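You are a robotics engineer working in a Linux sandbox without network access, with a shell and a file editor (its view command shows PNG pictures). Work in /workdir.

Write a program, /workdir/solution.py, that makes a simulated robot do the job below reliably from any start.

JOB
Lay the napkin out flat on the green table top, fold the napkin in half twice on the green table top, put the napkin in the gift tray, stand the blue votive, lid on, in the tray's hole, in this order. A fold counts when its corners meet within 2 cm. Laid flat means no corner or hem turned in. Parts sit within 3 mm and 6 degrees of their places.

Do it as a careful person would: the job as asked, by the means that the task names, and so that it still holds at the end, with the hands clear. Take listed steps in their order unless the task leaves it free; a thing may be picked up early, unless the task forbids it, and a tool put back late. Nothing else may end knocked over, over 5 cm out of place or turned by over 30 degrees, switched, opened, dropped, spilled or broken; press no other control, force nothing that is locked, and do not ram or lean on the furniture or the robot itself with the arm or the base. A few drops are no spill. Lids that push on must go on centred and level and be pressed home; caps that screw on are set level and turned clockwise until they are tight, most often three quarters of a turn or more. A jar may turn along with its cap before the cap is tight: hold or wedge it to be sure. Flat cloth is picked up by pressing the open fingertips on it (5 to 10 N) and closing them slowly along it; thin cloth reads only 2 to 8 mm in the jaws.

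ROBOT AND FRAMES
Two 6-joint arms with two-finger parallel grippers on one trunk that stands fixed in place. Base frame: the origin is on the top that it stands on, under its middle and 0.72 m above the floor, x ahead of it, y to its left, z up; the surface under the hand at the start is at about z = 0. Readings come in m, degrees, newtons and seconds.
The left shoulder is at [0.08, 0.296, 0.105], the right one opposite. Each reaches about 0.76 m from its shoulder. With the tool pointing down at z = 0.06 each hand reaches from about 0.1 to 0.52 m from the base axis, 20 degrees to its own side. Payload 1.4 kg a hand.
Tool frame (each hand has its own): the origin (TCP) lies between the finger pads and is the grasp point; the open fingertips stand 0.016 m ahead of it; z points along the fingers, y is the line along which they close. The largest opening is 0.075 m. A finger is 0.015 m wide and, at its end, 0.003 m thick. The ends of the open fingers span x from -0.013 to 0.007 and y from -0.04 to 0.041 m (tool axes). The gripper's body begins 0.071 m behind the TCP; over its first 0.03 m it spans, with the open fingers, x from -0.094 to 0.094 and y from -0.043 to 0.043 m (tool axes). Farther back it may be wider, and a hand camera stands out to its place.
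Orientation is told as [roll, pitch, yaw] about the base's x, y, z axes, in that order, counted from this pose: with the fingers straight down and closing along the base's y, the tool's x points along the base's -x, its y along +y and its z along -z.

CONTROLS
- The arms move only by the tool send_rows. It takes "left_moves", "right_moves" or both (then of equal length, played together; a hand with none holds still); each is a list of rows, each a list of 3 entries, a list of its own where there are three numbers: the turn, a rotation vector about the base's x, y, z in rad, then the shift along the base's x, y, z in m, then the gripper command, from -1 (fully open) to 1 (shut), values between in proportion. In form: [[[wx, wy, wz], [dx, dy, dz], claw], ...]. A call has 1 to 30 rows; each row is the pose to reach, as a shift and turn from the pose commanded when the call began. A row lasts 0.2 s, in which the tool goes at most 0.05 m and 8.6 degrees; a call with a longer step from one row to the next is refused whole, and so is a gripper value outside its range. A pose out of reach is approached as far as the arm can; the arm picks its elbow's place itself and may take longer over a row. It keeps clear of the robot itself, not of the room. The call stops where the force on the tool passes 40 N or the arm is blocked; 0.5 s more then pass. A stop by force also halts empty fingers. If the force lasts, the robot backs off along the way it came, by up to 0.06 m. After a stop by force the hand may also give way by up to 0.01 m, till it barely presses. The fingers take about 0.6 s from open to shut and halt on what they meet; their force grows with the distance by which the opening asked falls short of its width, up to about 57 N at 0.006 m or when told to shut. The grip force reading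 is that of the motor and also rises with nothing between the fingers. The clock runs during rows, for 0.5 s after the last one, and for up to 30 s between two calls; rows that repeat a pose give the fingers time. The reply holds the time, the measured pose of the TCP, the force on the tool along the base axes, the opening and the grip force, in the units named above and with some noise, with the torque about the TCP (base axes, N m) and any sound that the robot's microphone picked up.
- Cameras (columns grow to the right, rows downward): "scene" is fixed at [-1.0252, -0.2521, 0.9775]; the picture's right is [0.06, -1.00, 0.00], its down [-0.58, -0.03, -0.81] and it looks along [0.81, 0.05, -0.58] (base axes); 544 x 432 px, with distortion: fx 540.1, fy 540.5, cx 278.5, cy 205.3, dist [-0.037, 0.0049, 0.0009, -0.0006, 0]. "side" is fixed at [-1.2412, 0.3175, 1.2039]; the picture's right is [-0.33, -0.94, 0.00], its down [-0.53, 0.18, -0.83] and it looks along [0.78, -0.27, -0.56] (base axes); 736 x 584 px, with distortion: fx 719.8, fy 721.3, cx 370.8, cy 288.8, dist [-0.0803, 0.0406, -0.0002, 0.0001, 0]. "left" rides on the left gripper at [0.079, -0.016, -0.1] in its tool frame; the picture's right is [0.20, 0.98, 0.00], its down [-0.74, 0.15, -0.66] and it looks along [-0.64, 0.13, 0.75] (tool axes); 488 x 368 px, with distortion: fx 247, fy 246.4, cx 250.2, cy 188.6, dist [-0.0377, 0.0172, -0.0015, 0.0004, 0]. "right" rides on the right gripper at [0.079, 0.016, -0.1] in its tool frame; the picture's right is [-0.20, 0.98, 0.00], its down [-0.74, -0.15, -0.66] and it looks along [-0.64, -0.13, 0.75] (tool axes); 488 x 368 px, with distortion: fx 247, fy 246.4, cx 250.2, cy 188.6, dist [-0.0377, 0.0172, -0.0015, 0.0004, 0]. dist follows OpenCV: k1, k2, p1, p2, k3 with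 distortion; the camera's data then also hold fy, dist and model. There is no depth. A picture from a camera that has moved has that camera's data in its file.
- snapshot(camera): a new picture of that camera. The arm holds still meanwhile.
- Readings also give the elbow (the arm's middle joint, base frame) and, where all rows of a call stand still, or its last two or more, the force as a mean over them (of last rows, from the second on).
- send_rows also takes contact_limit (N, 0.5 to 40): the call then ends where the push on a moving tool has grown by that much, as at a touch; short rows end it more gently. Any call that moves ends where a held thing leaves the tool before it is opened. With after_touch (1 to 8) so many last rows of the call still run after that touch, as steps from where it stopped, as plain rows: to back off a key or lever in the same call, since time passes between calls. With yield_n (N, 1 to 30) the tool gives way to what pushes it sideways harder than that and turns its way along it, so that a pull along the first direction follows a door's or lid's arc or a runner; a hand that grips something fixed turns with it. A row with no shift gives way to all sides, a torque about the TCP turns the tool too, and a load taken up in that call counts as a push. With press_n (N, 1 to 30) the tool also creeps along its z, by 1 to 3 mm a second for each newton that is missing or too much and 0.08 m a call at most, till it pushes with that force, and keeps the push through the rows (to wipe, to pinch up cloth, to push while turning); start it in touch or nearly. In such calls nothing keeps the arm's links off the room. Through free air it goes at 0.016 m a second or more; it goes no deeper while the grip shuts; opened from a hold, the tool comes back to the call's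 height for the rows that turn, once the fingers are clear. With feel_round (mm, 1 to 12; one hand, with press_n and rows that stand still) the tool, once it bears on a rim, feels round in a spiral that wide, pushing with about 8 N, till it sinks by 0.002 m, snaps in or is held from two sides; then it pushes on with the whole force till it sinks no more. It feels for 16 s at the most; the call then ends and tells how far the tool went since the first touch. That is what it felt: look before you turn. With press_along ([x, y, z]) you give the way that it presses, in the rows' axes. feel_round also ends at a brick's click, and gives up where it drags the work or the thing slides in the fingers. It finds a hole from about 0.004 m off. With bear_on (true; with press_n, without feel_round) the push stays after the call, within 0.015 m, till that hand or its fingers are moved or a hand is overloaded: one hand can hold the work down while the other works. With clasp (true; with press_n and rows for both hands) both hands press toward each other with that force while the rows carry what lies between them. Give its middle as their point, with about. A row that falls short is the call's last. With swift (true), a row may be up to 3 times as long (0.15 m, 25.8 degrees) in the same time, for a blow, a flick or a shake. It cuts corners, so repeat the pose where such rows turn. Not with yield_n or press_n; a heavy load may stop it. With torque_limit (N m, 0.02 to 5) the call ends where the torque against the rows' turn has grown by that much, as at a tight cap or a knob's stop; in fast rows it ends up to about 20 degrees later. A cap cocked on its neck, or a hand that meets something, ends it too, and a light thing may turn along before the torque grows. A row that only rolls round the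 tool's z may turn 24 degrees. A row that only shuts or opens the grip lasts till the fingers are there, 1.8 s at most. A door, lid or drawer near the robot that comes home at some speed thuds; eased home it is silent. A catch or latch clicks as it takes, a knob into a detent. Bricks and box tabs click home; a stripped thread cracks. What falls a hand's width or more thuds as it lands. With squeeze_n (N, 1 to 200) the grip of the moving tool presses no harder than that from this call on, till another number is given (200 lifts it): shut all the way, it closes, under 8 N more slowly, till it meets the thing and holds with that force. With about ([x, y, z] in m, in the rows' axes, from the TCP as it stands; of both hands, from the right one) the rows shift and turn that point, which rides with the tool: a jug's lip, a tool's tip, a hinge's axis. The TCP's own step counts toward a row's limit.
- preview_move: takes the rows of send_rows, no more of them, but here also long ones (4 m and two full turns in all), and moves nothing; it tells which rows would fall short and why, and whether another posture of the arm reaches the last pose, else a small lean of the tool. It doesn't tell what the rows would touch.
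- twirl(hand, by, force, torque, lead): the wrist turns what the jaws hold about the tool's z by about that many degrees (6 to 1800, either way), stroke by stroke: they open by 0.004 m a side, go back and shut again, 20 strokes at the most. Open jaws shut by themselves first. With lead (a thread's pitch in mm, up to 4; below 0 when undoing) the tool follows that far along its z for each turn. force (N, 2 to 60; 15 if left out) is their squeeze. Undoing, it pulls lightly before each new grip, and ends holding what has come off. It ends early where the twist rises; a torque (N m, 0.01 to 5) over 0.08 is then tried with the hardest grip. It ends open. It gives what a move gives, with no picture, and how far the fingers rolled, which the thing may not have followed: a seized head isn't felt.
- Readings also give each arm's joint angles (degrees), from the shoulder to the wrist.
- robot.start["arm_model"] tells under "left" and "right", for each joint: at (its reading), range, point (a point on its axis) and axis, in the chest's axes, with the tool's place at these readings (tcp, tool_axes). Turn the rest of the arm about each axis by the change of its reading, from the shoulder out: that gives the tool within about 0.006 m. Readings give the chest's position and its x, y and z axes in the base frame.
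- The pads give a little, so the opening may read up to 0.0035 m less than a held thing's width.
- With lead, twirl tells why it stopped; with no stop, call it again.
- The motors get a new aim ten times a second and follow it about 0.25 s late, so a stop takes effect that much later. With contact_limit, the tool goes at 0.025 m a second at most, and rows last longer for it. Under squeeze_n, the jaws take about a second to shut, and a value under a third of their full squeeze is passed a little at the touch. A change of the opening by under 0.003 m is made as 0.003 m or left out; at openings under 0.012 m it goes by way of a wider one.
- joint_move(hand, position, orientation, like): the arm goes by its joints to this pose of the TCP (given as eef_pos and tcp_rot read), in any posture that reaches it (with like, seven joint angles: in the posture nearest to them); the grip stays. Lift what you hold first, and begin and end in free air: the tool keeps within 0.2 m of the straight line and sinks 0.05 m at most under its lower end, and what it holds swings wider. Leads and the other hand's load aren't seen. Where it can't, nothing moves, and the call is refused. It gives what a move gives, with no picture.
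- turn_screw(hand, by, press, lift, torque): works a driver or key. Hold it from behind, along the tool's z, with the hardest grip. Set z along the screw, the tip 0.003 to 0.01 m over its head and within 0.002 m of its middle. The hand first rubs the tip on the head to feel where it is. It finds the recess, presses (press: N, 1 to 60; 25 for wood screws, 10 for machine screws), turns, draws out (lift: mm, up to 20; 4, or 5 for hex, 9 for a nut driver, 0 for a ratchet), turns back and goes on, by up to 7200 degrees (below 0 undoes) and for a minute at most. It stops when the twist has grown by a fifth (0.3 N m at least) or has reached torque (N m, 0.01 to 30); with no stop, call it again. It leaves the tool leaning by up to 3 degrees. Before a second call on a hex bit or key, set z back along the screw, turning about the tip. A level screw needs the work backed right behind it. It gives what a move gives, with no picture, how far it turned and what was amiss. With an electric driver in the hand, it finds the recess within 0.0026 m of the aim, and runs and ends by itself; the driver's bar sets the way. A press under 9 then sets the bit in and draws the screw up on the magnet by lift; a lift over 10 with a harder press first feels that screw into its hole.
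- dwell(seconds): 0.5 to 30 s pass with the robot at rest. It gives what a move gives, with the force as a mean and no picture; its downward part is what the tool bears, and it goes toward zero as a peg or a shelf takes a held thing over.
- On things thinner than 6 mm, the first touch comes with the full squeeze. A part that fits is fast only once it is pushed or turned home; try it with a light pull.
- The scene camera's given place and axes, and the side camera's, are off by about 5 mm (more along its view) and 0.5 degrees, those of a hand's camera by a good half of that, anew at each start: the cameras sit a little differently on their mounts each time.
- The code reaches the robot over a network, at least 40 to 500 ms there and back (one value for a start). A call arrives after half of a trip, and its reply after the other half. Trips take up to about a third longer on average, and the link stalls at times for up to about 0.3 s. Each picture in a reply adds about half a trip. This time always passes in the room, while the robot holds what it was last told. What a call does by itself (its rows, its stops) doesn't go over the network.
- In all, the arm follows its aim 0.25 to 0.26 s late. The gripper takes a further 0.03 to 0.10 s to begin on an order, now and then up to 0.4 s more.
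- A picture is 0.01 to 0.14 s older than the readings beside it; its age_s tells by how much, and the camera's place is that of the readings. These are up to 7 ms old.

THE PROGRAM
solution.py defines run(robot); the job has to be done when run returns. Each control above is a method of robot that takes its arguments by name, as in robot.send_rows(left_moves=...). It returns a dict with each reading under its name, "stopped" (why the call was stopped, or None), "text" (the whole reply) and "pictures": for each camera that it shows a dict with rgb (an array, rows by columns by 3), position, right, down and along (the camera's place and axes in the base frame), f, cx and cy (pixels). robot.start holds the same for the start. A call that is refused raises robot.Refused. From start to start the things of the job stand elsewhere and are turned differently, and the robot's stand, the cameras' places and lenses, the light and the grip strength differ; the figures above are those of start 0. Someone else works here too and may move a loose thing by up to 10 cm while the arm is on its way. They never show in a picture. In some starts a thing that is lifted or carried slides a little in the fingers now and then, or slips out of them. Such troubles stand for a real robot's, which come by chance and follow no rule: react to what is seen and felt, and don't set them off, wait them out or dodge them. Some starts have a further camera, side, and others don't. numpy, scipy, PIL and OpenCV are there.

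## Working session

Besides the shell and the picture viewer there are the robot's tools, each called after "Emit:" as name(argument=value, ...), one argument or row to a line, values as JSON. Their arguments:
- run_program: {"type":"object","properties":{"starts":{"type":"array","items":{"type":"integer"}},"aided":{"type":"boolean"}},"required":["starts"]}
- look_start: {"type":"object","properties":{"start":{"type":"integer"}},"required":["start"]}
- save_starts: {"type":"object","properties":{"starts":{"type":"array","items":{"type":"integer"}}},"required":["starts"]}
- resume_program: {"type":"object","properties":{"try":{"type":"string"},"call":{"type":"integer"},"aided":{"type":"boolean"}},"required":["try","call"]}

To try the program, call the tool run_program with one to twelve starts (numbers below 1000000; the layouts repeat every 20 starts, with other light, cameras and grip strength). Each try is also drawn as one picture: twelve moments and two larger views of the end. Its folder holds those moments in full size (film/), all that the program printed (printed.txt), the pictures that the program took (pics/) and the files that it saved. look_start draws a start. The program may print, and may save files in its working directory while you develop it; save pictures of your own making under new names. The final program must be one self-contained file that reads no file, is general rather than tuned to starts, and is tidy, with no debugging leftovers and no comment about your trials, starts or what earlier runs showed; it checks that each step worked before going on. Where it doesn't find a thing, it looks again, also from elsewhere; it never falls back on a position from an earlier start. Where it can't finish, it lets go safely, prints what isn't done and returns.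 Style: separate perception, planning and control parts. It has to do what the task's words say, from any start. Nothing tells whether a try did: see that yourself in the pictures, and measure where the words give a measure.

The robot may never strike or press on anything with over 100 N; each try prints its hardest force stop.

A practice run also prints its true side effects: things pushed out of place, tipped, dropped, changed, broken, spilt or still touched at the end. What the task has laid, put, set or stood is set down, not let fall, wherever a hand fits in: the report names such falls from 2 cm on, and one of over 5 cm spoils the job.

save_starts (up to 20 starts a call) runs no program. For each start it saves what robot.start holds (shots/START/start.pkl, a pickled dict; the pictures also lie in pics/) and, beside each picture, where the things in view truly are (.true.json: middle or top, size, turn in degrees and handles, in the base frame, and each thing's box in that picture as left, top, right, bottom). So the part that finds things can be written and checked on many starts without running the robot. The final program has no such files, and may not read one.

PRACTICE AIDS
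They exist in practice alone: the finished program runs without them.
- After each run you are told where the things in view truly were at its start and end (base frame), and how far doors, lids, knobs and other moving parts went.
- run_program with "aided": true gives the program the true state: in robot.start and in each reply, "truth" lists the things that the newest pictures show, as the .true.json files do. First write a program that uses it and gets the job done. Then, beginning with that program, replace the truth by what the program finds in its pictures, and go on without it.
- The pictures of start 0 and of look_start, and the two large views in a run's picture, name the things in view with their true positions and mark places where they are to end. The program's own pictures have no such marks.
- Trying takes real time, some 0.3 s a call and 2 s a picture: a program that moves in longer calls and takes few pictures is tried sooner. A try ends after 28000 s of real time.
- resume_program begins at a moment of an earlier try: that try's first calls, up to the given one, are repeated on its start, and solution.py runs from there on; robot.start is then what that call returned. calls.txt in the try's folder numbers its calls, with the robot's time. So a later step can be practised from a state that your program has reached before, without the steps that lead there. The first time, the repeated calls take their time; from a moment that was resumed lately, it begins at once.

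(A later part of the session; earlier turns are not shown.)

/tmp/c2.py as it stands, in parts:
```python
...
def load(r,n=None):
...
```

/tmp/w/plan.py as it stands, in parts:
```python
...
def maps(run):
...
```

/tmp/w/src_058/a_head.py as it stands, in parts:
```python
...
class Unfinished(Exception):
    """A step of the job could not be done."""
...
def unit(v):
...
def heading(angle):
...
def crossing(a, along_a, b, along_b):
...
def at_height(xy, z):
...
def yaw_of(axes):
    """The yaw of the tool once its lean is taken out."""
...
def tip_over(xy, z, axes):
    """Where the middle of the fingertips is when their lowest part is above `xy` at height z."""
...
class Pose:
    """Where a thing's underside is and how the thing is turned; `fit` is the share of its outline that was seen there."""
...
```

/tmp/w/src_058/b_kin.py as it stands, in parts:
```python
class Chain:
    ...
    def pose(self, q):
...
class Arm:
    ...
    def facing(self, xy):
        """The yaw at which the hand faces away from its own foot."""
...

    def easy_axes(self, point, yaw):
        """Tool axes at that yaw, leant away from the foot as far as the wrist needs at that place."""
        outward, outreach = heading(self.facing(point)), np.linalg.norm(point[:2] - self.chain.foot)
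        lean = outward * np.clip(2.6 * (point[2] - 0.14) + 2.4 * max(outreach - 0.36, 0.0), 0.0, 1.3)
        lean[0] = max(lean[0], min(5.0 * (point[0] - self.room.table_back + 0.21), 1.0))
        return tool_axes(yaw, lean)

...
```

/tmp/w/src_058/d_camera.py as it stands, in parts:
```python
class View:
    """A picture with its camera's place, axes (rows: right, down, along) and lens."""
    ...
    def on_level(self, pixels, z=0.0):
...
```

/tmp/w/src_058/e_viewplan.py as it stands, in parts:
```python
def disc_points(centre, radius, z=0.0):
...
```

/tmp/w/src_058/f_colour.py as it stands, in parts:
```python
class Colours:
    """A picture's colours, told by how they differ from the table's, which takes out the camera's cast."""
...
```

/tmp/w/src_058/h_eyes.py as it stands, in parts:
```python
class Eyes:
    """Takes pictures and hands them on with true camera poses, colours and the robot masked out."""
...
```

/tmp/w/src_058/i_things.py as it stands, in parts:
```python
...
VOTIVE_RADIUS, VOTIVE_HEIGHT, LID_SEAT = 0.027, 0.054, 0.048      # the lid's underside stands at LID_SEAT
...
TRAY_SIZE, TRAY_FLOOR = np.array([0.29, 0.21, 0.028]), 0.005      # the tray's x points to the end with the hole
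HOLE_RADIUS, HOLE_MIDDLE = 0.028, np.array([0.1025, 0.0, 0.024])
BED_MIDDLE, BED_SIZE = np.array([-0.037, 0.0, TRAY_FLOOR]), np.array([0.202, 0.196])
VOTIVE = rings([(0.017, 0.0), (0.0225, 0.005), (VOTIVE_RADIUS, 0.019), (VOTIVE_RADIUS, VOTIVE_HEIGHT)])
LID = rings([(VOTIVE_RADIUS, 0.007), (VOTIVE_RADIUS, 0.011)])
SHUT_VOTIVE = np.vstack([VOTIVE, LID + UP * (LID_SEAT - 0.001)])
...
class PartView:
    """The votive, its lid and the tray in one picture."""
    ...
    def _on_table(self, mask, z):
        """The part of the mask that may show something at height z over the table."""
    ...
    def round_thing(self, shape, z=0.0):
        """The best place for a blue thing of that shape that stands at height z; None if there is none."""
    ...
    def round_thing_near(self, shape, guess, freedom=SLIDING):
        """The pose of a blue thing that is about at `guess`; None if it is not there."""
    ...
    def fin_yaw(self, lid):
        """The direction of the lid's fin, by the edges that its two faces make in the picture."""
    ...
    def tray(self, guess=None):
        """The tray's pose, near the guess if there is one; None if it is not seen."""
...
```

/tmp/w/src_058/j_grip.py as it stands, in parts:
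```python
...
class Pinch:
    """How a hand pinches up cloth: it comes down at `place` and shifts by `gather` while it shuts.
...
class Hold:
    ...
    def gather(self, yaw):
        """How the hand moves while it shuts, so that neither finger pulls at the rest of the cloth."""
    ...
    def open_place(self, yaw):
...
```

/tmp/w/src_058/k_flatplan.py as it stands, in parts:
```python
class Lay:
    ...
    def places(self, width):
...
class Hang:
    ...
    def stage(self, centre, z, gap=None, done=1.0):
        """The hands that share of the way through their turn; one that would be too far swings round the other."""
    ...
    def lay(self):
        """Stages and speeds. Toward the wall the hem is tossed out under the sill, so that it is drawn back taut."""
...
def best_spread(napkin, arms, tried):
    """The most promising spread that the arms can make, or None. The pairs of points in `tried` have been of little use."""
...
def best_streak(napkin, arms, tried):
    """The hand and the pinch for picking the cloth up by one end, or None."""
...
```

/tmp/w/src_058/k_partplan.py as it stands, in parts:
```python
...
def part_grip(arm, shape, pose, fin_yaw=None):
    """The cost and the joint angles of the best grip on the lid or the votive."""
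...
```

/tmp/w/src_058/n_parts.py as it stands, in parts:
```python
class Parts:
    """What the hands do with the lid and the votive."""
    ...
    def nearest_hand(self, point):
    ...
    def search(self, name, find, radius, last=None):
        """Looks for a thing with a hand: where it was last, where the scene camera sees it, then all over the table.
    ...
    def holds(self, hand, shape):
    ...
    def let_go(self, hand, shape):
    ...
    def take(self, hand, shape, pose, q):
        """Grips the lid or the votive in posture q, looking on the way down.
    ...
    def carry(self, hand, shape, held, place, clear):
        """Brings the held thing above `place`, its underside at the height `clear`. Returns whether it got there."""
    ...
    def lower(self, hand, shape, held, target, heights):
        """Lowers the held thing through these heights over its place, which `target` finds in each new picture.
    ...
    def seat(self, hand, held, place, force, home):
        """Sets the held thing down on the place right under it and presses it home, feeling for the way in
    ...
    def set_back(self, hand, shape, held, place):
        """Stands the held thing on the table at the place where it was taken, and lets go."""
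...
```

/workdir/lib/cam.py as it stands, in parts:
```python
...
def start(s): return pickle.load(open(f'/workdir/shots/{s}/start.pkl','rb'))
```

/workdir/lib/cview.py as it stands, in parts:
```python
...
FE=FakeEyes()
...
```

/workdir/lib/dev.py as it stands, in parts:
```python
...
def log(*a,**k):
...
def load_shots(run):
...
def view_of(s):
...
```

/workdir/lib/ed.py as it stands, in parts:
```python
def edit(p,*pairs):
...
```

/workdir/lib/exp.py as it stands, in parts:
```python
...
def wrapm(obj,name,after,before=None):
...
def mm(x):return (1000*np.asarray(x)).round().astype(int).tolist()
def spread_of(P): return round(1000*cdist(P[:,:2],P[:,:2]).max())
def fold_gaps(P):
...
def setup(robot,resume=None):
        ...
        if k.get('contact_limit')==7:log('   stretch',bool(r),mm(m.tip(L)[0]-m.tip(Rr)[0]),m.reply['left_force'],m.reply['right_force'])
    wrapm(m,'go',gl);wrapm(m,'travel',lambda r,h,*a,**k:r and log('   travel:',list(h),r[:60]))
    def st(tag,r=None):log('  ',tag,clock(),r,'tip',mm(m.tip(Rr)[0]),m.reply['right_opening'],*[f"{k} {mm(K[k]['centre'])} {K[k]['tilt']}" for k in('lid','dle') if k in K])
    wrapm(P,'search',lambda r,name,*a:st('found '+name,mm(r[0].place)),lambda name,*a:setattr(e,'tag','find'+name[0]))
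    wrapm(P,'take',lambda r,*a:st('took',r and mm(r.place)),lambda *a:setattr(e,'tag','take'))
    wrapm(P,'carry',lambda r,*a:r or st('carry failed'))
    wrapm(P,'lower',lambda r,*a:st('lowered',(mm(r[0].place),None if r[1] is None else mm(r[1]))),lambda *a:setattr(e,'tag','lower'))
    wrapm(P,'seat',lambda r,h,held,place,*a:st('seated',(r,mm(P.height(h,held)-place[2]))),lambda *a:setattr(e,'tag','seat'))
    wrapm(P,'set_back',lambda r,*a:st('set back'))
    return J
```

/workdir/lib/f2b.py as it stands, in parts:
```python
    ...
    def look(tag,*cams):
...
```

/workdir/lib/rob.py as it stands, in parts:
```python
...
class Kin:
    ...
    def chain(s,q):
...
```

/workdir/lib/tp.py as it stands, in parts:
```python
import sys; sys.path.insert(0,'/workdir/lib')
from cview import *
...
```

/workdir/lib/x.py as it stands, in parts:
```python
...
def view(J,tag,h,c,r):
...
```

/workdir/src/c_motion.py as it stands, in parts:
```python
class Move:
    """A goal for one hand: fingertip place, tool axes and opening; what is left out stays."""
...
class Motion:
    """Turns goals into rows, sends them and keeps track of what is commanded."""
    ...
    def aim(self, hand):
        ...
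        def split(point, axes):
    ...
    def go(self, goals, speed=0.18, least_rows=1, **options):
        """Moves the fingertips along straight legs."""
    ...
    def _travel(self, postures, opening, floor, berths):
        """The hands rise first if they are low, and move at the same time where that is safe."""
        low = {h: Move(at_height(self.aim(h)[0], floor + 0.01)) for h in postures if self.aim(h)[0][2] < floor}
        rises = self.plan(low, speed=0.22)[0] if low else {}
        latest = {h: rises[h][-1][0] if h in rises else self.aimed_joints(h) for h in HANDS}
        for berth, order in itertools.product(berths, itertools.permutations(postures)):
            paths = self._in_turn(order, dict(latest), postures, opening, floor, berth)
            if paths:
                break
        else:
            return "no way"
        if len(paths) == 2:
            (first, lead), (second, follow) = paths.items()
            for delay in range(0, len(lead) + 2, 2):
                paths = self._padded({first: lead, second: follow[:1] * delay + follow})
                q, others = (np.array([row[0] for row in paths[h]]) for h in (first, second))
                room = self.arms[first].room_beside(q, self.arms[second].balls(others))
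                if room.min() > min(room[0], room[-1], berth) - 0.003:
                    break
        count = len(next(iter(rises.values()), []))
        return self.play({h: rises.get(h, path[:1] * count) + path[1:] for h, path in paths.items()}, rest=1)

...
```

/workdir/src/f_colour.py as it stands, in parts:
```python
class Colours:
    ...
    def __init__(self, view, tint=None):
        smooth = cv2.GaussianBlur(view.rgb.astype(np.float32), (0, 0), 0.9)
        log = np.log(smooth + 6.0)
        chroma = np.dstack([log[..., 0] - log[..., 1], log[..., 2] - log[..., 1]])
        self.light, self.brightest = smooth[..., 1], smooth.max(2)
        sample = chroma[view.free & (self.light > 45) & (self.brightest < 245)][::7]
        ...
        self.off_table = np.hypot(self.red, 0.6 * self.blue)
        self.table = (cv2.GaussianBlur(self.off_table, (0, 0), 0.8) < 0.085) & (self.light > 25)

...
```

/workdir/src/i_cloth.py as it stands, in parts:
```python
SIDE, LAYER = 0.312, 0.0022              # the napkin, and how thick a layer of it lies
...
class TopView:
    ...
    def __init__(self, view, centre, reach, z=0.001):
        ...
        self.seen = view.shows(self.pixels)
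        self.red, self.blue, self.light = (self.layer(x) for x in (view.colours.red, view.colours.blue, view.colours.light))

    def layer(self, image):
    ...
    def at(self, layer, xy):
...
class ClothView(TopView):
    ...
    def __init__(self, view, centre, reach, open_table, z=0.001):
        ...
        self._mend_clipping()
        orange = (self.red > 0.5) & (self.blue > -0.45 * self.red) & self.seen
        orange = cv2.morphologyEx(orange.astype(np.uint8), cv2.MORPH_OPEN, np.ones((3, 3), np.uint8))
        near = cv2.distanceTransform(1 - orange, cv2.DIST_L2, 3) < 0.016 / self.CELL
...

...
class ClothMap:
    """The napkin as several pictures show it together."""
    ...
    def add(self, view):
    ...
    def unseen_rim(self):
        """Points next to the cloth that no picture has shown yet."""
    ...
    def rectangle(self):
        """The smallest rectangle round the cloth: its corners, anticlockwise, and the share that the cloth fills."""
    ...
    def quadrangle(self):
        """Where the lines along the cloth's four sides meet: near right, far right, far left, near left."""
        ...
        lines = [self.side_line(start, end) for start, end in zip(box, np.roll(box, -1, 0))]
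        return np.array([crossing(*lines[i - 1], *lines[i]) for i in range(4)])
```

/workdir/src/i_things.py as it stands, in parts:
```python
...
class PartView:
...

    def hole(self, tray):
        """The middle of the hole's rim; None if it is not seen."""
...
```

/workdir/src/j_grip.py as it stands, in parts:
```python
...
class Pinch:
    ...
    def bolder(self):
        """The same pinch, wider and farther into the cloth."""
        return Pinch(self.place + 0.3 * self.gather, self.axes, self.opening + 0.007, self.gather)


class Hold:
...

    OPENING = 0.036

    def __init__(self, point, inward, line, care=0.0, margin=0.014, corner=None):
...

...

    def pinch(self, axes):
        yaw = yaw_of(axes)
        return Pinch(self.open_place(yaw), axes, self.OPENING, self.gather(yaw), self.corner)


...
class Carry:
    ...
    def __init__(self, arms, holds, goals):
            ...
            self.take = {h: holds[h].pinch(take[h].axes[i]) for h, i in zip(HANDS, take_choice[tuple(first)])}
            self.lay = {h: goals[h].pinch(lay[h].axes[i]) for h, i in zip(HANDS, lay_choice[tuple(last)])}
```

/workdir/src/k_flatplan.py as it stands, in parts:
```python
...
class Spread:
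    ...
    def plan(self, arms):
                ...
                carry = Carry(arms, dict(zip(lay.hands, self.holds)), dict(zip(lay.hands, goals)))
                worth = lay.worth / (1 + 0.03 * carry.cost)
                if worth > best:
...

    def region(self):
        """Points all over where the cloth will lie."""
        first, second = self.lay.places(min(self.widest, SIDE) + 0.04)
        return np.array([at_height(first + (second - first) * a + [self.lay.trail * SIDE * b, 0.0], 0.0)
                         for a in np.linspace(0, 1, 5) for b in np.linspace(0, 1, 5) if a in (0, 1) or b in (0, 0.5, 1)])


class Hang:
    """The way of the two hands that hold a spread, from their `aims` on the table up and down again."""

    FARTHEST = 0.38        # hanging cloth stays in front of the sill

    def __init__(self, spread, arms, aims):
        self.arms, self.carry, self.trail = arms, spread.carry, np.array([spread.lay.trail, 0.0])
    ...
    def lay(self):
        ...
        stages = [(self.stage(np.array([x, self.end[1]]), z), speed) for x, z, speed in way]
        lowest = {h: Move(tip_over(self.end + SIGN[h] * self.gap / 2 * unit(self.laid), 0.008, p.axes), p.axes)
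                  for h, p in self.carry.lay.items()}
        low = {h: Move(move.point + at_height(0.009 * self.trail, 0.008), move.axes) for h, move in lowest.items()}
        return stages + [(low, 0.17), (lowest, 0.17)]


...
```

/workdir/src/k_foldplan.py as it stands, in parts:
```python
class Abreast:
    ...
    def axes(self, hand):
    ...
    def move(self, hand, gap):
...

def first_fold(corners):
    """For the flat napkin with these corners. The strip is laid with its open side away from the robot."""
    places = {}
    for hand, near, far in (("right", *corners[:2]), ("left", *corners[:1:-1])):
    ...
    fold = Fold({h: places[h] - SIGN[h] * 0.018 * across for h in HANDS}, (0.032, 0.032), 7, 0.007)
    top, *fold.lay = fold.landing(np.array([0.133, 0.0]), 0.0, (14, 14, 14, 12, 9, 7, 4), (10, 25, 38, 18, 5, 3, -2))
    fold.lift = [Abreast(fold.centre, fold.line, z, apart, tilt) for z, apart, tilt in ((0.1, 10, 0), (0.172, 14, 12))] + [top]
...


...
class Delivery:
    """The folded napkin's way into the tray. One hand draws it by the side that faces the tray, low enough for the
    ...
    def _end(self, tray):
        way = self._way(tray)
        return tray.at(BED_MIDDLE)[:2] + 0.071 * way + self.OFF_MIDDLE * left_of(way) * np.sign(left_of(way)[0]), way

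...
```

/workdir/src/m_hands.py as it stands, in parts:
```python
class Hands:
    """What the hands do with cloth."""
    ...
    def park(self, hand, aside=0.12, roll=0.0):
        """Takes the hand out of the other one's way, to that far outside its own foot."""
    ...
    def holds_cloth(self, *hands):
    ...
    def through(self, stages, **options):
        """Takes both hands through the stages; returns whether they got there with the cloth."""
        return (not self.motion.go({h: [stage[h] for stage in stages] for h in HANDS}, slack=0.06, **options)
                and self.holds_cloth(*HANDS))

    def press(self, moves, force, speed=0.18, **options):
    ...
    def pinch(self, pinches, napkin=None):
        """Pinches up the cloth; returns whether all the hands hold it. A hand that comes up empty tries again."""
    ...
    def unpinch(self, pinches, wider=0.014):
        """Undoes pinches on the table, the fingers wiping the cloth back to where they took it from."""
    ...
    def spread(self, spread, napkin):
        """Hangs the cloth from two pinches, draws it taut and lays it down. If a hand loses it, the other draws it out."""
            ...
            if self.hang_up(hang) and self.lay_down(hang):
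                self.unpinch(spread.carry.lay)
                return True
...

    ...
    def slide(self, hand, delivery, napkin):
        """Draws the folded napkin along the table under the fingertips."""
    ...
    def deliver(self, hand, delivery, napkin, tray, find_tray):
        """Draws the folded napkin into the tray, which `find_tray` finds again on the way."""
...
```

View /workdir/view/a.png

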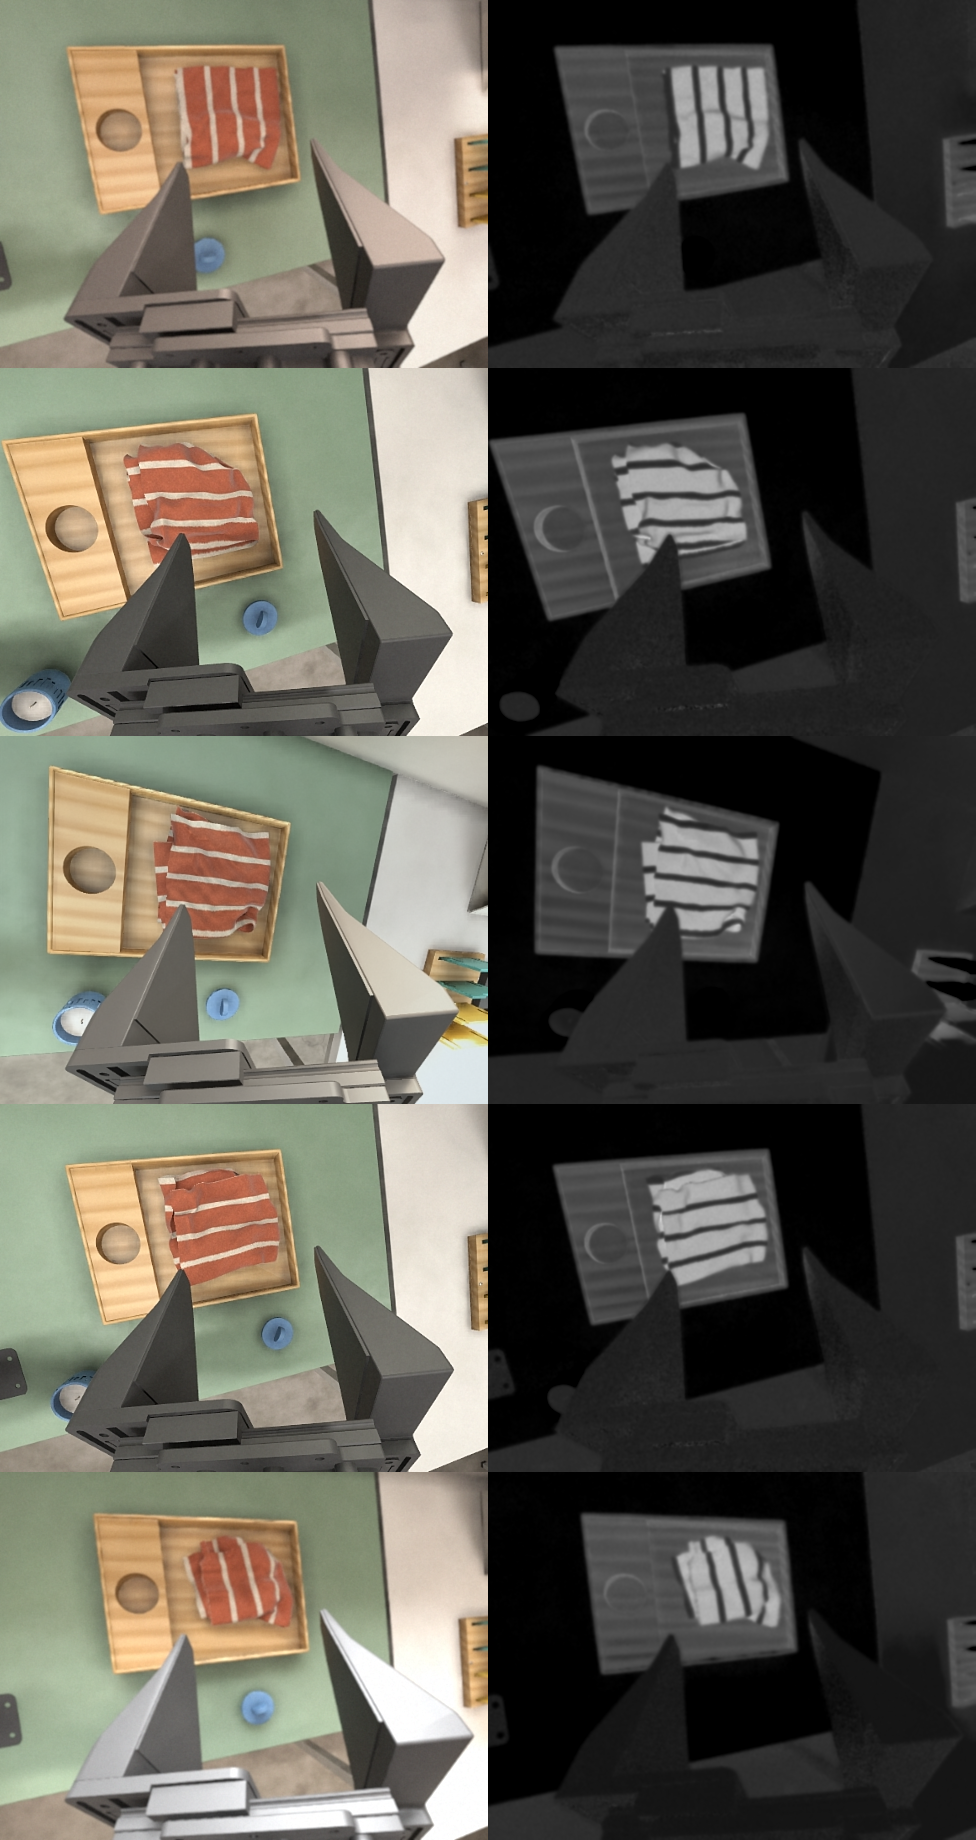

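```bash
cd /workdir && cp -r src /tmp/w/src_080 && cat > /tmp/w/e1.py <<'E'
import sys;sys.path.insert(0,'/workdir/lib')
from ed import edit
edit('src/k_foldplan.py',("np.array([0.133, 0.0])","np.array([0.138, 0.0])"))
edit('src/j_grip.py',
("    OPENING = 0.036\n","    OPENING = 0.038\n"),
('''    def pinch(self, axes):
        yaw = yaw_of(axes)
        return Pinch(self.open_place(yaw), axes, self.OPENING, self.gather(yaw), self.corner)
''','''    def pinch(self, axes, share=0.5):
        """The hand makes only that share of the move, as more of it tilts the soft wrist."""
        yaw = yaw_of(axes)
        return Pinch(self.open_place(yaw), axes, self.OPENING, share * self.gather(yaw), self.corner)
'''),
("goals[h].pinch(lay[h].axes[i]) for","goals[h].pinch(lay[h].axes[i], 1.0) for"),
("self.place + 0.3 * self.gather,","self.place + 0.005 * unit(self.gather),"))
edit('src/k_flatplan.py',
('''        lowest = {h: Move(tip_over(self.end + SIGN[h] * self.gap / 2 * unit(self.laid), 0.008, p.axes), p.axes)
                  for h, p in self.carry.lay.items()}
        low = {h: Move(move.point + at_height(0.009 * self.trail, 0.008), move.axes) for h, move in lowest.items()}
        return stages + [(low, 0.17), (lowest, 0.17)]
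''','''        for run, z, sweep in ((0.02, 0.022, 0.0), (0.004, 0.011, 0.55 * self.SWEEP), (0.0, 0.006, self.SWEEP)):
            centre, half = self.end + run * self.trail, (self.gap / 2 - sweep) * unit(self.laid)
            stages.append(({h: Move(tip_over(centre + SIGN[h] * half, z, p.axes), p.axes) for h, p in self.carry.lay.items()}, 0.17))
        return stages

    def releases(self):
        """The pinches to undo at the end, which also takes back the sweep."""
        return {h: Pinch(p.place, p.axes, p.opening, p.gather - 0.75 * SIGN[h] * self.SWEEP * unit(self.laid))
                for h, p in self.carry.lay.items()}
'''),
("    FARTHEST = 0.38        # hanging cloth stays in front of the sill\n","    FARTHEST = 0.38        # hanging cloth stays in front of the sill\n    SWEEP = 0.018          # the hands land moving toward each other, so that the corners beside them trail outward\n"),
("lay.worth / (1 + 0.03 * carry.cost)","lay.worth / (1 + 0.02 * carry.cost + (carry.cost / 10) ** 3)"))
edit('src/m_hands.py',
('''        return (not self.motion.go({h: [stage[h] for stage in stages] for h in HANDS}, slack=0.06, **options)
                and self.holds_cloth(*HANDS))
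''','''        stopped = self.motion.go({h: [stage[h] for stage in stages] for h in HANDS}, slack=0.06, **options)
        if stopped == "fell short":
            stopped = self.motion.go(stages[-1], slack=0.06)
        return not stopped and self.holds_cloth(*HANDS)
'''),
("self.unpinch(spread.carry.lay)","self.unpinch(hang.releases())"))
edit('src/c_motion.py',
('''        low = {h: Move(at_height(self.aim(h)[0], floor + 0.01)) for h in postures if self.aim(h)[0][2] < floor}
''','''        low = {h: Move(at_height(self.arms[h].off_foot(self.aim(h)[0]), floor + 0.01)) for h in postures if self.aim(h)[0][2] < floor}
'''))
edit('src/b_kin.py',
('''    def easy_axes(self, point, yaw):''','''    def off_foot(self, xy):
        """The nearest place that is not too close to the arm's own foot."""
        return self.chain.foot + max(np.linalg.norm(xy[:2] - self.chain.foot), 0.15) * heading(self.facing(xy))

    def easy_axes(self, point, yaw):'''))
edit('src/i_things.py',
('''    def hole(self, tray):''','''    def holds_napkin(self, tray):
        """Whether the napkin is seen in the tray's compartment, and nowhere else."""
        orange = ndimage.binary_opening(self._on_table(self.view.colours.orange, 0.013), iterations=2)
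        if orange.sum() < 1500:
            return False
        points = Pose(self.view.on_level(np.argwhere(orange)[:, ::-1], 0.013) - tray.place).place @ tray.axes - BED_MIDDLE
        return np.mean(np.abs(points[:, :2]) > BED_SIZE / 2 + 0.002) < 0.01

    def hole(self, tray):'''.replace("Pose(self.view.on_level(np.argwhere(orange)[:, ::-1], 0.013) - tray.place).place","(self.view.on_level(np.argwhere(orange)[:, ::-1], 0.013) - tray.place)")))
edit('src/f_colour.py',
("        self.table = (cv2.GaussianBlur(self.off_table","        self.orange = (self.red > 0.58) & (self.blue > -0.45 * self.red)\n        self.table = (cv2.GaussianBlur(self.off_table"))
E
python3 /tmp/w/e1.py; cat lib/ed.py; cat > /tmp/w/q3.py <<'E'
import sys;sys.path.insert(0,'/workdir/lib')
from dev import *
from cview import FE
for d in '054_start106 056_start116 058_start114 058_start116 058_start118'.split():
    for s in load_shots(d):
        if s['tag']=='tray':
            v=view_of(s);p=PartView(v,FE.open_table);t=p.tray();print(d,t and t.place,t and p.holds_napkin(t),v.colours.orange.sum())
            o=ndimage.binary_opening(p._on_table(v.colours.orange,.013),iterations=2);P=(v.on_level(np.argwhere(o)[:,::-1],.013)-t.place)@t.axes-BED_MIDDLE;print(P.min(0),P.max(0),o.sum())
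E
python3 /tmp/w/q3.py; cat src/d_camera.py
```

```text
def edit(p,*pairs):
    p='/workdir/'+p;s=open(p).read()
    for a,b in pairs:
        assert s.count(a)==1,(s.count(a),a)
        s=s.replace(a,b)
    open(p,'w').write(s)
054_start106 [ 0.207 -0.674  0.   ] True 5477
[-0.093 -0.081  0.008] [0.051 0.076 0.008] 5405
056_start116 [ 0.206 -0.675  0.001] True 6516
[-0.084 -0.08   0.007] [0.069 0.058 0.007] 5785
058_start114 [ 0.206 -0.671  0.002] True 6814
[-0.092 -0.091  0.006] [0.071 0.064 0.006] 6269
058_start116 [ 0.209 -0.672  0.   ] True 7237
[-0.09  -0.087  0.008] [0.075 0.07  0.008] 7011
058_start118 [ 0.207 -0.669 -0.   ] True 4507
[-0.091 -0.083  0.008] [0.064 0.057 0.008] 4426
class View:
    """A picture with its camera's place, axes (rows: right, down, along) and lens."""

    def __init__(self, picture):
        self.rgb = picture["rgb"]
        self.place = np.array(picture["position"], float)
        u, _, vt = np.linalg.svd(np.array([picture["right"], picture["down"], picture["along"]], float))
        self.axes = u @ vt
        self.lens = np.array([[picture["f"], 0, picture["cx"]],
                              [0, picture.get("fy", picture["f"]), picture["cy"]], [0, 0, 1.0]])
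        self.dist = np.array(picture.get("dist", np.zeros(5)), float)
        self.size = np.array(self.rgb.shape[1::-1])
        self.free = np.ones(self.rgb.shape[:2], bool)    # pixels that no part of the robot covers

    def pixels(self, local):
        """Pixels of points given in the camera's axes; far outside the picture for those out of view."""
        depth = np.maximum(local[..., 2], 1e-4)
        x, y = local[..., 0] / depth, local[..., 1] / depth
        r2 = np.minimum(x * x + y * y, 2.5)
        k1, k2, p1, p2, k3 = self.dist
        grow = 1 + r2 * (k1 + r2 * (k2 + r2 * k3))
        xc, yc = np.clip(x, -2, 2), np.clip(y, -2, 2)
        u = x * grow + 2 * p1 * xc * yc + p2 * (r2 + 2 * xc * xc)
        v = y * grow + p1 * (r2 + 2 * yc * yc) + 2 * p2 * xc * yc
        return np.clip(np.stack([u, v], -1) * self.lens[[0, 1], [0, 1]] + self.lens[:2, 2], -4000, 4000)

    def project(self, points):
        return self.pixels((np.asarray(points, float) - self.place) @ self.axes.T)

    def rays(self, pixels):
        flat = cv2.undistortPoints(np.asarray(pixels, float).reshape(-1, 1, 2), self.lens, self.dist)[:, 0]
        return np.c_[flat, np.ones(len(flat))] @ self.axes

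    def on_level(self, pixels, z=0.0):
        rays = self.rays(pixels)
        return self.place + rays * ((z - self.place[2]) / np.minimum(rays[:, 2], -1e-3))[:, None]

    def shows(self, pixels, border=2):
        inside = np.all((pixels >= border) & (pixels <= self.size - 1 - border), axis=-1)
        index = np.clip(np.rint(pixels).astype(int), 0, self.size - 1)
        return inside & self.free[index[..., 1], index[..., 0]]

    def cover_balls(self, centres, radii):
        covered = np.zeros(self.free.shape, np.uint8)
        ring = np.array([heading(a) for a in np.linspace(0, 2 * np.pi, 12, endpoint=False)])
        for centre, radius in zip(centres, radii):
            local = self.axes @ (centre - self.place)
            if local[2] > 0.03:
                across = unit(np.cross(local, [0.0, 1.0, 0.0]))
                outline = local + 1.1 * radius * ring @ np.array([across, unit(np.cross(local, across))])
                cv2.fillConvexPoly(covered, cv2.convexHull(self.pixels(outline).astype(np.int32)), 1)
        self.free &= covered == 0


class HandCamera:
    """Where a hand's camera sits on the tool, and what the gripper hides from it."""

    def __init__(self, view, tool_position, tool_axes_read):
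        self.model = view
        self.place = tool_axes_read.T @ (view.place - tool_position)
        self.axes = view.axes @ tool_axes_read
        self.error = np.zeros(6)       # shift and turn of the mount, from calibration

    def mount(self, error=None):
        error = self.error if error is None else error
        return self.place + error[:3], self.axes @ turn(error[3:]).T

    def tool_pixels(self, points, error=None):
        place, axes = self.mount(error)
        return self.model.pixels((np.asarray(points, float) - place) @ axes.T)

    def free_pixels(self, opening, margin=7):
        covered = np.zeros(self.model.free.shape, np.uint8)
        parts = [np.array([[x, y, z] for x in (0.008, -0.09) for y in (-0.052, 0.052) for z in (-0.066, -0.09)])]
        for side in (-1, 1):
            finger = np.array([[0.005, 0.0, 0.018], [0.005, 0.002, 0.018], [-0.010, 0.0, 0.016],
                               [0.005, 0.028, -0.052], [0.005, 0.0, -0.066], [0.005, 0.028, -0.066],
                               [-0.05, 0.0, -0.06], [-0.05, 0.03, -0.06]])
            parts.append((finger + [0, opening / 2, 0]) * [1, side, 1])
        for part in parts:
            cv2.fillConvexPoly(covered, cv2.convexHull(self.tool_pixels(part).astype(np.int32)), 1)
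        return cv2.dilate(covered, np.ones((2 * margin + 1, 2 * margin + 1), np.uint8)) == 0
```

```bash
cd /workdir && cat > src/p_job.py <<'E'
class Job:
    """The steps of the job, each checked by looking. `to_do` lists what is not done yet."""

    ROUNDS, TRIES = 24, 4

    def __init__(self, motion, eyes):
        self.motion, self.eyes = motion, eyes
        self.hands, self.parts = Hands(motion, eyes), Parts(motion, eyes)
        self.tray = self.votive = self.lid = None
        self.rounds_left = self.ROUNDS
        self.steps_done = 0

    STEPS = ("lay the napkin out flat", "fold it in half", "fold it in half again", "put it in the tray",
             "put the lid on the votive", "stand the votive in the tray's hole")

    def do(self):
        napkin = self.lay_out(self.survey_anew())
        while not self.fold_into_tray(napkin):
            napkin = self.lay_out(self.spread_out(self.survey_anew(), [])[0])
        self.put_lid_on()
        self.stand_votive()

    def done(self, count):
        self.steps_done = count
        print(f"{self.motion.reply['clock']:.0f} s, done: {self.STEPS[count - 1]}")

    def clear_hands(self):
        """Lowers whatever is still held till it bears on something, lets go and takes the hands away."""
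        motion = self.motion
        shut = [h for h in HANDS if motion.opening[h] == 0]
        if shut:
            motion.go({h: Move(at_height(motion.aim(h)[0], 0.01)) for h in shut}, contact_limit=8, slack=0.06)
            motion.go({h: Move(opening=FULL_OPENING) for h in shut}, least_rows=3)
        for hand in HANDS:
            self.hands.park(hand)

    def survey(self, region):
        """Looks at the napkin, which is expected in that region, until its whole outline has been seen."""
        middle = region[:, 1].mean()
        napkin = ClothMap([0.2, middle], 0.4, self.eyes.open_table)
        targets = {h: region[SIGN[h] * (region[:, 1] - middle) > -0.03] for h in HANDS}
        for count in range(4):
            for view in self.eyes.look(targets):
                napkin.add(view)
            rim = napkin.unseen_rim()
            if napkin.area < 0.004:
                targets = {h: disc_points([0.2, middle + SIGN[h] * (0.1 + 0.08 * count)], 0.22) for h in HANDS}
            elif len(rim) < 60:
                break
            else:
                targets = {self.parts.nearest_hand(np.median(rim, axis=0)): rim[::len(rim) // 24]}
        if napkin.area < 0.004:
            raise Unfinished("the napkin was not found")
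        return napkin

    def survey_anew(self):
        """Looks at the napkin where the scene camera sees it, or else between the arms."""
        points = self.parts.see("scene").napkin_points(0.02)
        return self.survey(disc_points(np.median(points, axis=0) if len(points) > 60 else [0.2, 0.0], 0.17))

    def spread_out(self, napkin, tried):
        """One round of spreading. Returns the napkin as it then lies, and the holds that are not worth trying next."""
        self.steps_done, self.rounds_left = 0, self.rounds_left - 1
        if self.rounds_left < 0:
            raise Unfinished("the napkin would not come right")
        spread = best_spread(napkin, self.motion.arms, tried)
        streak = None if spread else best_streak(napkin, self.motion.arms, tried)
        if not spread and not streak:
            raise Unfinished("the napkin is out of reach")
        if spread and self.hands.spread(spread, napkin):
            return self.survey(spread.region()), [spread.lay.places(min(spread.widest, SIDE))]
        if streak and self.hands.streak(*streak, napkin):
            return self.survey(disc_points([0.22, 0.0], 0.2)), []
        return self.survey_anew(), tried + [[hold.point for hold in spread.holds] if spread else [streak[1].place]]

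    def lay_out(self, napkin):
        tried = []
        while not napkin.lies_neat(0):
            napkin, tried = self.spread_out(napkin, tried)
        self.done(1)
        return napkin

    def fold_into_tray(self, napkin):
        """Folds the flat napkin twice and puts it in the tray. A step is tried again while the napkin lies as before it.
        Returns False if the napkin has to be laid out anew."""
        for folds, plan in enumerate((first_fold, second_fold)):
            for _ in range(self.TRIES):
                fold = plan(napkin.quadrangle())
                napkin = self.survey(fold.region()) if self.hands.fold(fold, napkin) else self.survey_anew()
                if not napkin.lies_neat(folds):
                    break
            if not napkin.lies_neat(folds + 1):
                return False
            self.done(folds + 2)
        for _ in range(self.TRIES):
            if self.put_in_tray(napkin):
                self.done(4)
                return True
            napkin = self.survey_anew()
            if not napkin.lies_neat(2):
                break
        return False

    def find_tray(self):
        self.tray, view = self.parts.search("tray", lambda view: view.tray(), 0.15, self.tray)
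        return view

    def see_tray(self, view):
        self.tray = view.tray(self.tray) or view.tray() or self.tray
        return self.tray

    def put_in_tray(self, napkin):
        """Returns whether the napkin is then seen in the tray."""
        self.find_tray()
        hand = self.parts.nearest_hand(self.tray.place)
        self.hands.park(OTHER[hand])
        delivery = Delivery(self.motion.arms[hand], napkin.quadrangle(), self.tray)
        if delivery.slide:
            self.hands.slide(hand, delivery, napkin)
            napkin = self.survey(disc_points(delivery.slide_end.point[:2] - 0.065 * heading(delivery.yaw), 0.12))
            self.hands.park(OTHER[hand])
            delivery = Delivery(self.motion.arms[hand], napkin.quadrangle(), self.tray)
        self.hands.deliver(hand, delivery, napkin, self.tray, lambda: self.see_tray(self.parts.see(hand)))
        return self.find_tray().holds_napkin(self.tray)

    def move_part(self, shape, pose, fin_yaw, target, clear, hover, force, home):
        """Takes the lid or the votive and seats it at the place that `target` tells, from a picture or from memory.
        Returns whether it has been let go there."""
        parts, hand = self.parts, self.parts.nearest_hand(pose.place)
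        cost, q = part_grip(self.motion.arms[hand], shape, pose, fin_yaw)
        held = parts.take(hand, shape, pose, q) if np.isfinite(cost) else None
        if held is None:
            return False
        for _ in range(3):
            if parts.carry(hand, shape, held, target(None), clear):
                held, place = parts.lower(hand, shape, held, target, [hover, hover])
                if place is not None and parts.seat(hand, held, place, force, home):
                    parts.let_go(hand, shape)
                    return True
            if not parts.holds(hand, shape):
                break
        parts.set_back(hand, shape, held, pose.place)
        return False

    def lid_seat(self, view):
        found = view and (view.round_thing_near(VOTIVE, self.votive) or view.round_thing(VOTIVE))
        self.votive = found or self.votive
        return self.votive.place + UP * LID_SEAT if found or not view else None

    def hole_floor(self, view):
        hole = view and view.hole(self.see_tray(view))
        return (hole.place if hole else self.tray.at(HOLE_MIDDLE)) + UP * (TRAY_FLOOR - HOLE_MIDDLE[2])

    def put_lid_on(self):
        parts = self.parts
        for _ in range(self.TRIES):
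            self.votive = parts.search("votive", lambda view: view.round_thing(VOTIVE), 0.03, self.votive)[0]
            self.lid, view = parts.search("lid", lambda view: view.round_thing(LID), 0.03, self.lid)
            if self.move_part(LID, self.lid, view.fin_yaw(self.lid), self.lid_seat, 0.088, 0.02, 10, -0.002):
                shut = parts.see(parts.nearest_hand(self.votive.place)).round_thing_near(SHUT_VOTIVE, self.votive)
                if shut:
                    self.votive = shut
                    return self.done(5)
        raise Unfinished("the lid would not go on")

    def stand_votive(self):
        parts = self.parts
        for _ in range(self.TRIES):
            self.find_tray()
            self.votive = parts.search("votive", lambda view: view.round_thing(SHUT_VOTIVE), 0.03, self.votive)[0]
            if self.move_part(SHUT_VOTIVE, self.votive, None, self.hole_floor, 0.058, 0.036, 6, 0.005):
                view = parts.see(parts.nearest_hand(self.tray.place))
                place = self.hole_floor(None)
                standing = view.round_thing_near(SHUT_VOTIVE, Pose(place))
                if standing and np.linalg.norm(standing.place - place) < 0.01:
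                    return self.done(6)
        raise Unfinished("the votive would not go into the hole")


def run(robot):
    motion = Motion(robot, robot.start["arm_model"])
    job = Job(motion, Eyes(motion, robot.start))
    try:
        job.do()
    except (Unfinished, robot.Refused) as trouble:
        print(f"Giving up: {trouble}. Not done: {'; '.join(job.STEPS[job.steps_done:])}.")
    finally:
        job.clear_hands()
E
cat > /tmp/w/e2.py <<'E'
import sys;sys.path.insert(0,'/workdir/lib')
from ed import edit
edit('src/f_colour.py',("(self.red > 0.58)","(self.red > 0.5)"))
edit('src/i_cloth.py',
("        orange = (self.red > 0.5) & (self.blue > -0.45 * self.red) & self.seen\n","        orange = (self.layer(view.colours.orange.astype(np.float32)) > 0.5) & self.seen\n"),
("        self.red, self.blue, self.light = (self.layer(x) for x in (view.colours.red, view.colours.blue, view.colours.light))\n","        self.red = self.layer(view.colours.red)\n"),
('''        return np.array([crossing(*lines[i - 1], *lines[i]) for i in range(4)])
''','''        return np.array([crossing(*lines[i - 1], *lines[i]) for i in range(4)])

    def lies_neat(self, folds):
        """Whether the outline is that of the napkin lying flat with all its corners out, or with so many true folds."""
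        size = SIDE * np.array([(1, 1), (0.5, 1), (0.5, 0.5)][folds])
        if not 0.9 < self.area / size.prod() < 1.25:
            return False
        box = self.quadrangle()
        sides = np.linalg.norm(box - np.roll(box, -1, 0), axis=1).reshape(2, 2)
        if np.abs(sides - size).max() > (0.016, 0.018, 0.02)[folds]:
            return False
        corners = [c.point for c in self.corners() if c.score > 0.15]
        return folds > 0 or self.area > 0.92 * SIDE ** 2 and len(corners) >= 4 and cdist(box, corners).min(1).max() < 0.016
'''))
edit('src/i_things.py',
('''    def holds_napkin(self, tray):
        """Whether the napkin is seen in the tray's compartment, and nowhere else."""
        orange = ndimage.binary_opening(self._on_table(self.view.colours.orange, 0.013), iterations=2)
        if orange.sum() < 1500:
            return False
        points = (self.view.on_level(np.argwhere(orange)[:, ::-1], 0.013) - tray.place) @ tray.axes - BED_MIDDLE
        return np.mean(np.abs(points[:, :2]) > BED_SIZE / 2 + 0.002) < 0.01
''','''    def napkin_points(self, z):
        """A point at that height for each pixel that shows the napkin's colour."""
        pixels = np.argwhere(ndimage.binary_opening(self._on_table(self.view.colours.orange, z)))[:, ::-1]
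        return self.view.on_level(pixels, z) if len(pixels) else np.zeros((0, 3))

    def holds_napkin(self, tray):
        """Whether the napkin is seen in the tray's compartment, and nowhere else."""
        points = (self.napkin_points(0.013) - tray.place) @ tray.axes - BED_MIDDLE
        return len(points) > 1500 and np.mean(np.abs(points[:, :2]) > BED_SIZE / 2 + 0.002) < 0.01
'''))
edit('src/k_foldplan.py',
('''

def first_fold(corners):''','''
    def region(self):
        """Points all over where the folded napkin will lie."""
        end, half = self.lay[-1], (self.gap / 2 + 0.03) * heading(self.lay[-1].line)
        return np.array([at_height(end.centre + share * half + run * heading(self.trail), 0.0)
                         for share in np.linspace(-1, 1, 5) for run in (-0.02, 0.07, 0.16)])


def first_fold(corners):'''),
("+ 0.071 * way","+ 0.066 * way"))
edit('lib/exp.py',("    wrapm(P,'set_back',lambda r,*a:st('set back'))\n","""    wrapm(P,'set_back',lambda r,*a:st('set back'))
    def dn(r,count):
        T=K.get('kin');Q=T and np.array(T['own_corners'])
        log('DONE',count,clock(),*([T['lies_open'],'gaps',fold_gaps(Q),'spread',spread_of(Q),mm(Q)] if T else []))
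    wrapm(J,'done',dn)
    def pit(r,*a):
        T=K.get('kin');log(' in tray',r,clock(),*([spread_of(np.array(T['own_corners'])),mm(T['own_corners'])] if T else []))
    wrapm(J,'put_in_tray',pit)
"""))
E
python3 /tmp/w/e2.py; grep -n "\.blue\|\.light" src/i_cloth.py; cat > /tmp/w/driver.py <<'E'
import sys; sys.path.insert(0,'/workdir/lib')
from x import *
import traceback
def run(robot):
    J=setup(robot);J.rounds_left=12
    try: J.do()
    except Exception: log(traceback.format_exc())
    J.clear_hands();log('END',J.steps_done,J.clock())
E
cat > /tmp/w/q3.py <<'E'
import sys;sys.path.insert(0,'/workdir/lib');sys.path.insert(0,'/tmp/w')
from plan import *
for d in '054_start106 056_start116 058_start114 058_start116 058_start118'.split():
    for s in load_shots(d):
        if s['tag']=='tray':
            v=view_of(s);p=PartView(v,FE.open_table);t=p.tray();P=(p.napkin_points(.013)-t.place)@t.axes-BED_MIDDLE;print(d,p.holds_napkin(t),P.min(0),P.max(0),len(P))
    for t,M in maps(d):
        if M.area>.9*SIDE**2 or M.rectangle()[1]>.8:b=M.quadrangle();print('  ',t,round(M.area/SIDE**2,2),mm(np.linalg.norm(b-np.roll(b,-1,0),axis=1)),[bool(M.lies_neat(k)) for k in range(3)])
for n in (0,1,2,3,4,5,19,20,39,1000):
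    st=pickle.load(open(f'/workdir/shots/{n}/start.pkl','rb'));v=View(st['pictures']['scene']);v.colours=Colours(v);P=PartView(v,lambda p,e:(p[...,0]>-.05)&(p[...,0]<.44)&(p[...,1]>-1)&(p[...,1]<.97)).napkin_points(.02);print(n,len(P),np.median(P,axis=0))
E
python3 /tmp/w/q3.py
```

```text
054_start106 True [-0.095 -0.082  0.008] [0.052 0.077 0.008] 6250
   s5 0.54 [220, 261, 179, 272] [False, False, False]
   s6 0.58 [230, 267, 178, 284] [False, False, False]
   s7 0.92 [287, 298, 318, 294] [False, False, False]
   s8 0.52 [160, 312, 156, 310] [False, True, False]
   s9 0.27 [167, 155, 162, 160] [False, False, True]
   s10 0.27 [167, 157, 161, 157] [False, False, True]
056_start116 True [-0.086 -0.083  0.007] [0.07  0.061 0.007] 7135
   s6 0.86 [295, 287, 291, 286] [False, False, False]
   s7 0.86 [299, 283, 281, 278] [False, False, False]
   s8 0.46 [145, 316, 134, 296] [False, False, False]
   s9 0.25 [140, 174, 155, 140] [False, False, True]
   s10 0.25 [145, 173, 154, 147] [False, False, True]
058_start114 True [-0.094 -0.094  0.006] [0.073 0.064 0.006] 7161
   s3 0.97 [303, 297, 307, 310] [True, False, False]
   s4 0.51 [147, 307, 164, 310] [False, True, False]
   s5 0.27 [165, 170, 177, 142] [False, False, False]
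   s6 0.28 [162, 164, 173, 153] [False, False, True]
058_start116 True [-0.092 -0.087  0.008] [0.076 0.07  0.008] 7787
   s7 0.98 [312, 292, 314, 314] [False, False, False]
   s8 0.88 [293, 317, 265, 280] [False, False, False]
   s9 0.47 [135, 300, 150, 320] [False, False, False]
   s10 0.26 [148, 139, 176, 173] [False, False, False]
   s11 0.26 [144, 146, 171, 165] [False, False, True]
058_start118 True [-0.093 -0.085  0.008] [0.065 0.059 0.008] 5179
   s2 0.98 [306, 303, 308, 304] [False, False, False]
   s3 0.99 [314, 307, 307, 303] [False, False, False]
   s4 0.98 [310, 307, 310, 301] [False, False, False]
   s5 0.96 [320, 319, 299, 286] [False, False, False]
   s6 0.98 [318, 313, 313, 293] [False, False, False]
   s7 0.99 [300, 312, 314, 310] [False, False, False]
   s8 0.97 [315, 309, 297, 303] [False, False, False]
   s9 0.52 [155, 312, 162, 310] [False, True, False]
   s10 0.28 [161, 169, 163, 157] [False, False, True]
   s11 0.28 [170, 172, 161, 152] [False, False, True]
0 806 [ 0.158 -0.107  0.02 ]
1 721 [ 0.12  -0.043  0.02 ]
2 669 [ 0.134 -0.034  0.02 ]
3 821 [ 0.189 -0.093  0.02 ]
4 406 [ 0.12  -0.081  0.02 ]
5 774 [ 0.199 -0.106  0.02 ]
19 1176 [0.206 0.591 0.02 ]
20 831 [ 0.161 -0.083  0.02 ]
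39 1975 [0.212 0.595 0.02 ]
1000 309 [ 0.177 -0.042  0.02 ]
```

```bash
cd /workdir && python3 /tmp/w/plan.py 058_start118 058_start114 2>&1 | cut -c1-170 | head -70
```

```text
== 058_start118 s0 area 0.22 plan 1.6s
SPREAD pp promise 0.52 whole 0 trail -1 cost 2.13 [[178, -136], [205, 112]] askew [0, -15]
   stretch True [-2, 277, 0] [-1.3, 0.4, -1.0] [-1.3, 0.4, -1.5]
== 058_start118 s1 area 0.41 plan 0.6s
SPREAD CC promise 1.39 whole 1 trail 1 cost 0.26 [[194, 130], [245, -167]] askew [0, 0]
   stretch True [8, 247, 0] [-1.3, 0.4, -1.0] [-1.3, 0.4, -1.5]
== 058_start118 s2 area 0.98 plan 1.2s
SPREAD CC promise 1.35 whole 1 trail 1 cost 3.46 [[43, -153], [348, -166]] askew [-15, 30]
   stretch True [-17, 257, 0] [-1.3, 0.4, -1.0] [-1.3, 0.4, -1.5]
== 058_start118 s3 area 0.99 plan 2.3s
SPREAD CC promise 1.23 whole 1 trail 1 cost 1.19 [[23, 127], [90, -178]] askew [0, 15]
   stretch True [-3, 246, 0] [-1.3, 0.4, -1.0] [-1.3, 0.4, -1.5]
== 058_start118 s4 area 0.98 plan 2.0s
SPREAD CC promise 0.92 whole 1 trail 1 cost 0.51 [[68, 125], [91, -155]] askew [0, 0]
   stretch True [2, 246, 0] [-1.3, 0.4, -1.0] [-1.3, 0.4, -1.5]
== 058_start118 s5 area 0.96 plan 1.3s
SPREAD CC promise 0.94 whole 1 trail 1 cost 4.13 [[377, 151], [83, 158]] askew [-15, 0]
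   stretch True [0, 247, 0] [-1.3, 0.4, -1.0] [-1.3, 0.4, -1.5]
== 058_start118 s6 area 0.98 plan 2.0s
SPREAD CC promise 1.04 whole 1 trail 1 cost 0.65 [[46, 124], [79, -162]] askew [0, 0]
   stretch True [1, 247, 0] [-1.3, 0.4, -1.0] [-1.3, 0.4, -1.5]
== 058_start118 s7 area 0.99 plan 2.0s
SPREAD CC promise 1.20 whole 1 trail 1 cost 1.20 [[79, 128], [61, -172]] askew [0, 15]
   stretch True [-12, 248, 0] [-1.3, 0.4, -1.0] [-1.3, 0.4, -1.5]
== 058_start118 s8 area 0.97 plan 1.6s
SPREAD CC promise 1.14 whole 1 trail 1 cost 4.22 [[58, -163], [364, -152]] askew [0, 30]
   stretch True [-13, 256, 0] [-1.3, 0.4, -1.0] [-1.3, 0.4, -1.5]
== 058_start118 s9 area 0.52 plan 0.7s
SPREAD CC promise 1.57 whole 1 trail 1 cost 0.24 [[130, 156], [128, -160]] askew [0, 0]
   stretch True [0, 245, 0] [-1.3, 0.4, -1.0] [-1.3, 0.4, -1.5]
== 058_start118 s10 area 0.28 plan 1.2s
SPREAD pp promise 0.51 whole 0 trail -1 cost 2.76 [[116, -128], [265, 34]] askew [15, 0]
   stretch True [-3, 278, 0] [-1.3, 0.4, -1.0] [-1.3, 0.4, -1.5]
== 058_start118 s11 area 0.28 plan 0.8s
SPREAD pp promise 0.51 whole 0 trail -1 cost 4.67 [[327, -268], [153, -136]] askew [0, -15]
   stretch True [-15, 276, 0] [-1.3, 0.4, -1.0] [-1.3, 0.4, -1.5]
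== 058_start114 s0 area 0.23 plan 1.1s
SPREAD pp promise 0.53 whole 0 trail -1 cost 1.82 [[187, -176], [133, 74]] askew [-15, -15]
   stretch True [-22, 278, 0] [-1.3, 0.4, -1.0] [-1.3, 0.4, -1.5]
== 058_start114 s1 area 0.37 plan 1.5s
SPREAD pp promise 0.56 whole 0 trail -1 cost 2.65 [[259, -163], [318, 178]] askew [30, -15]
   stretch True [16, 282, 0] [-1.3, 0.4, -1.0] [-1.3, 0.4, -1.5]
== 058_start114 s2 area 0.42 plan 1.0s
SPREAD CC promise 1.00 whole 1 trail 1 cost 2.01 [[139, 15], [336, -202]] askew [0, 30]
   stretch True [-20, 252, 0] [-1.3, 0.4, -1.0] [-1.3, 0.4, -1.5]
== 058_start114 s3 area 0.97 plan 1.9s
SPREAD CC promise 1.10 whole 1 trail 1 cost 0.51 [[69, 155], [60, -142]] askew [0, 0]
   stretch True [5, 246, 0] [-1.3, 0.4, -1.0] [-1.3, 0.4, -1.5]
== 058_start114 s4 area 0.51 plan 0.9s
SPREAD CC promise 1.01 whole 0 trail 1 cost 0.24 [[135, 156], [130, -158]] askew [0, 0]
   stretch True [0, 245, 0] [-1.3, 0.4, -1.0] [-1.3, 0.4, -1.5]
== 058_start114 s5 area 0.27 plan 1.1s
SPREAD pp promise 0.51 whole 0 trail -1 cost 3.08 [[270, -130], [92, 9]] askew [-15, 45]
   stretch True [27, 287, 0] [-1.3, 0.4, -1.0] [-1.3, 0.4, -1.5]
== 058_start114 s6 area 0.28 plan 0.7s
SPREAD pp promise 0.52 whole 0 trail -1 cost 4.69 [[333, -278], [146, -144]] askew [-15, 60]
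   stretch True [2, 279, 0] [-1.3, 0.4, -1.0] [-1.3, 0.4, -1.5]
```

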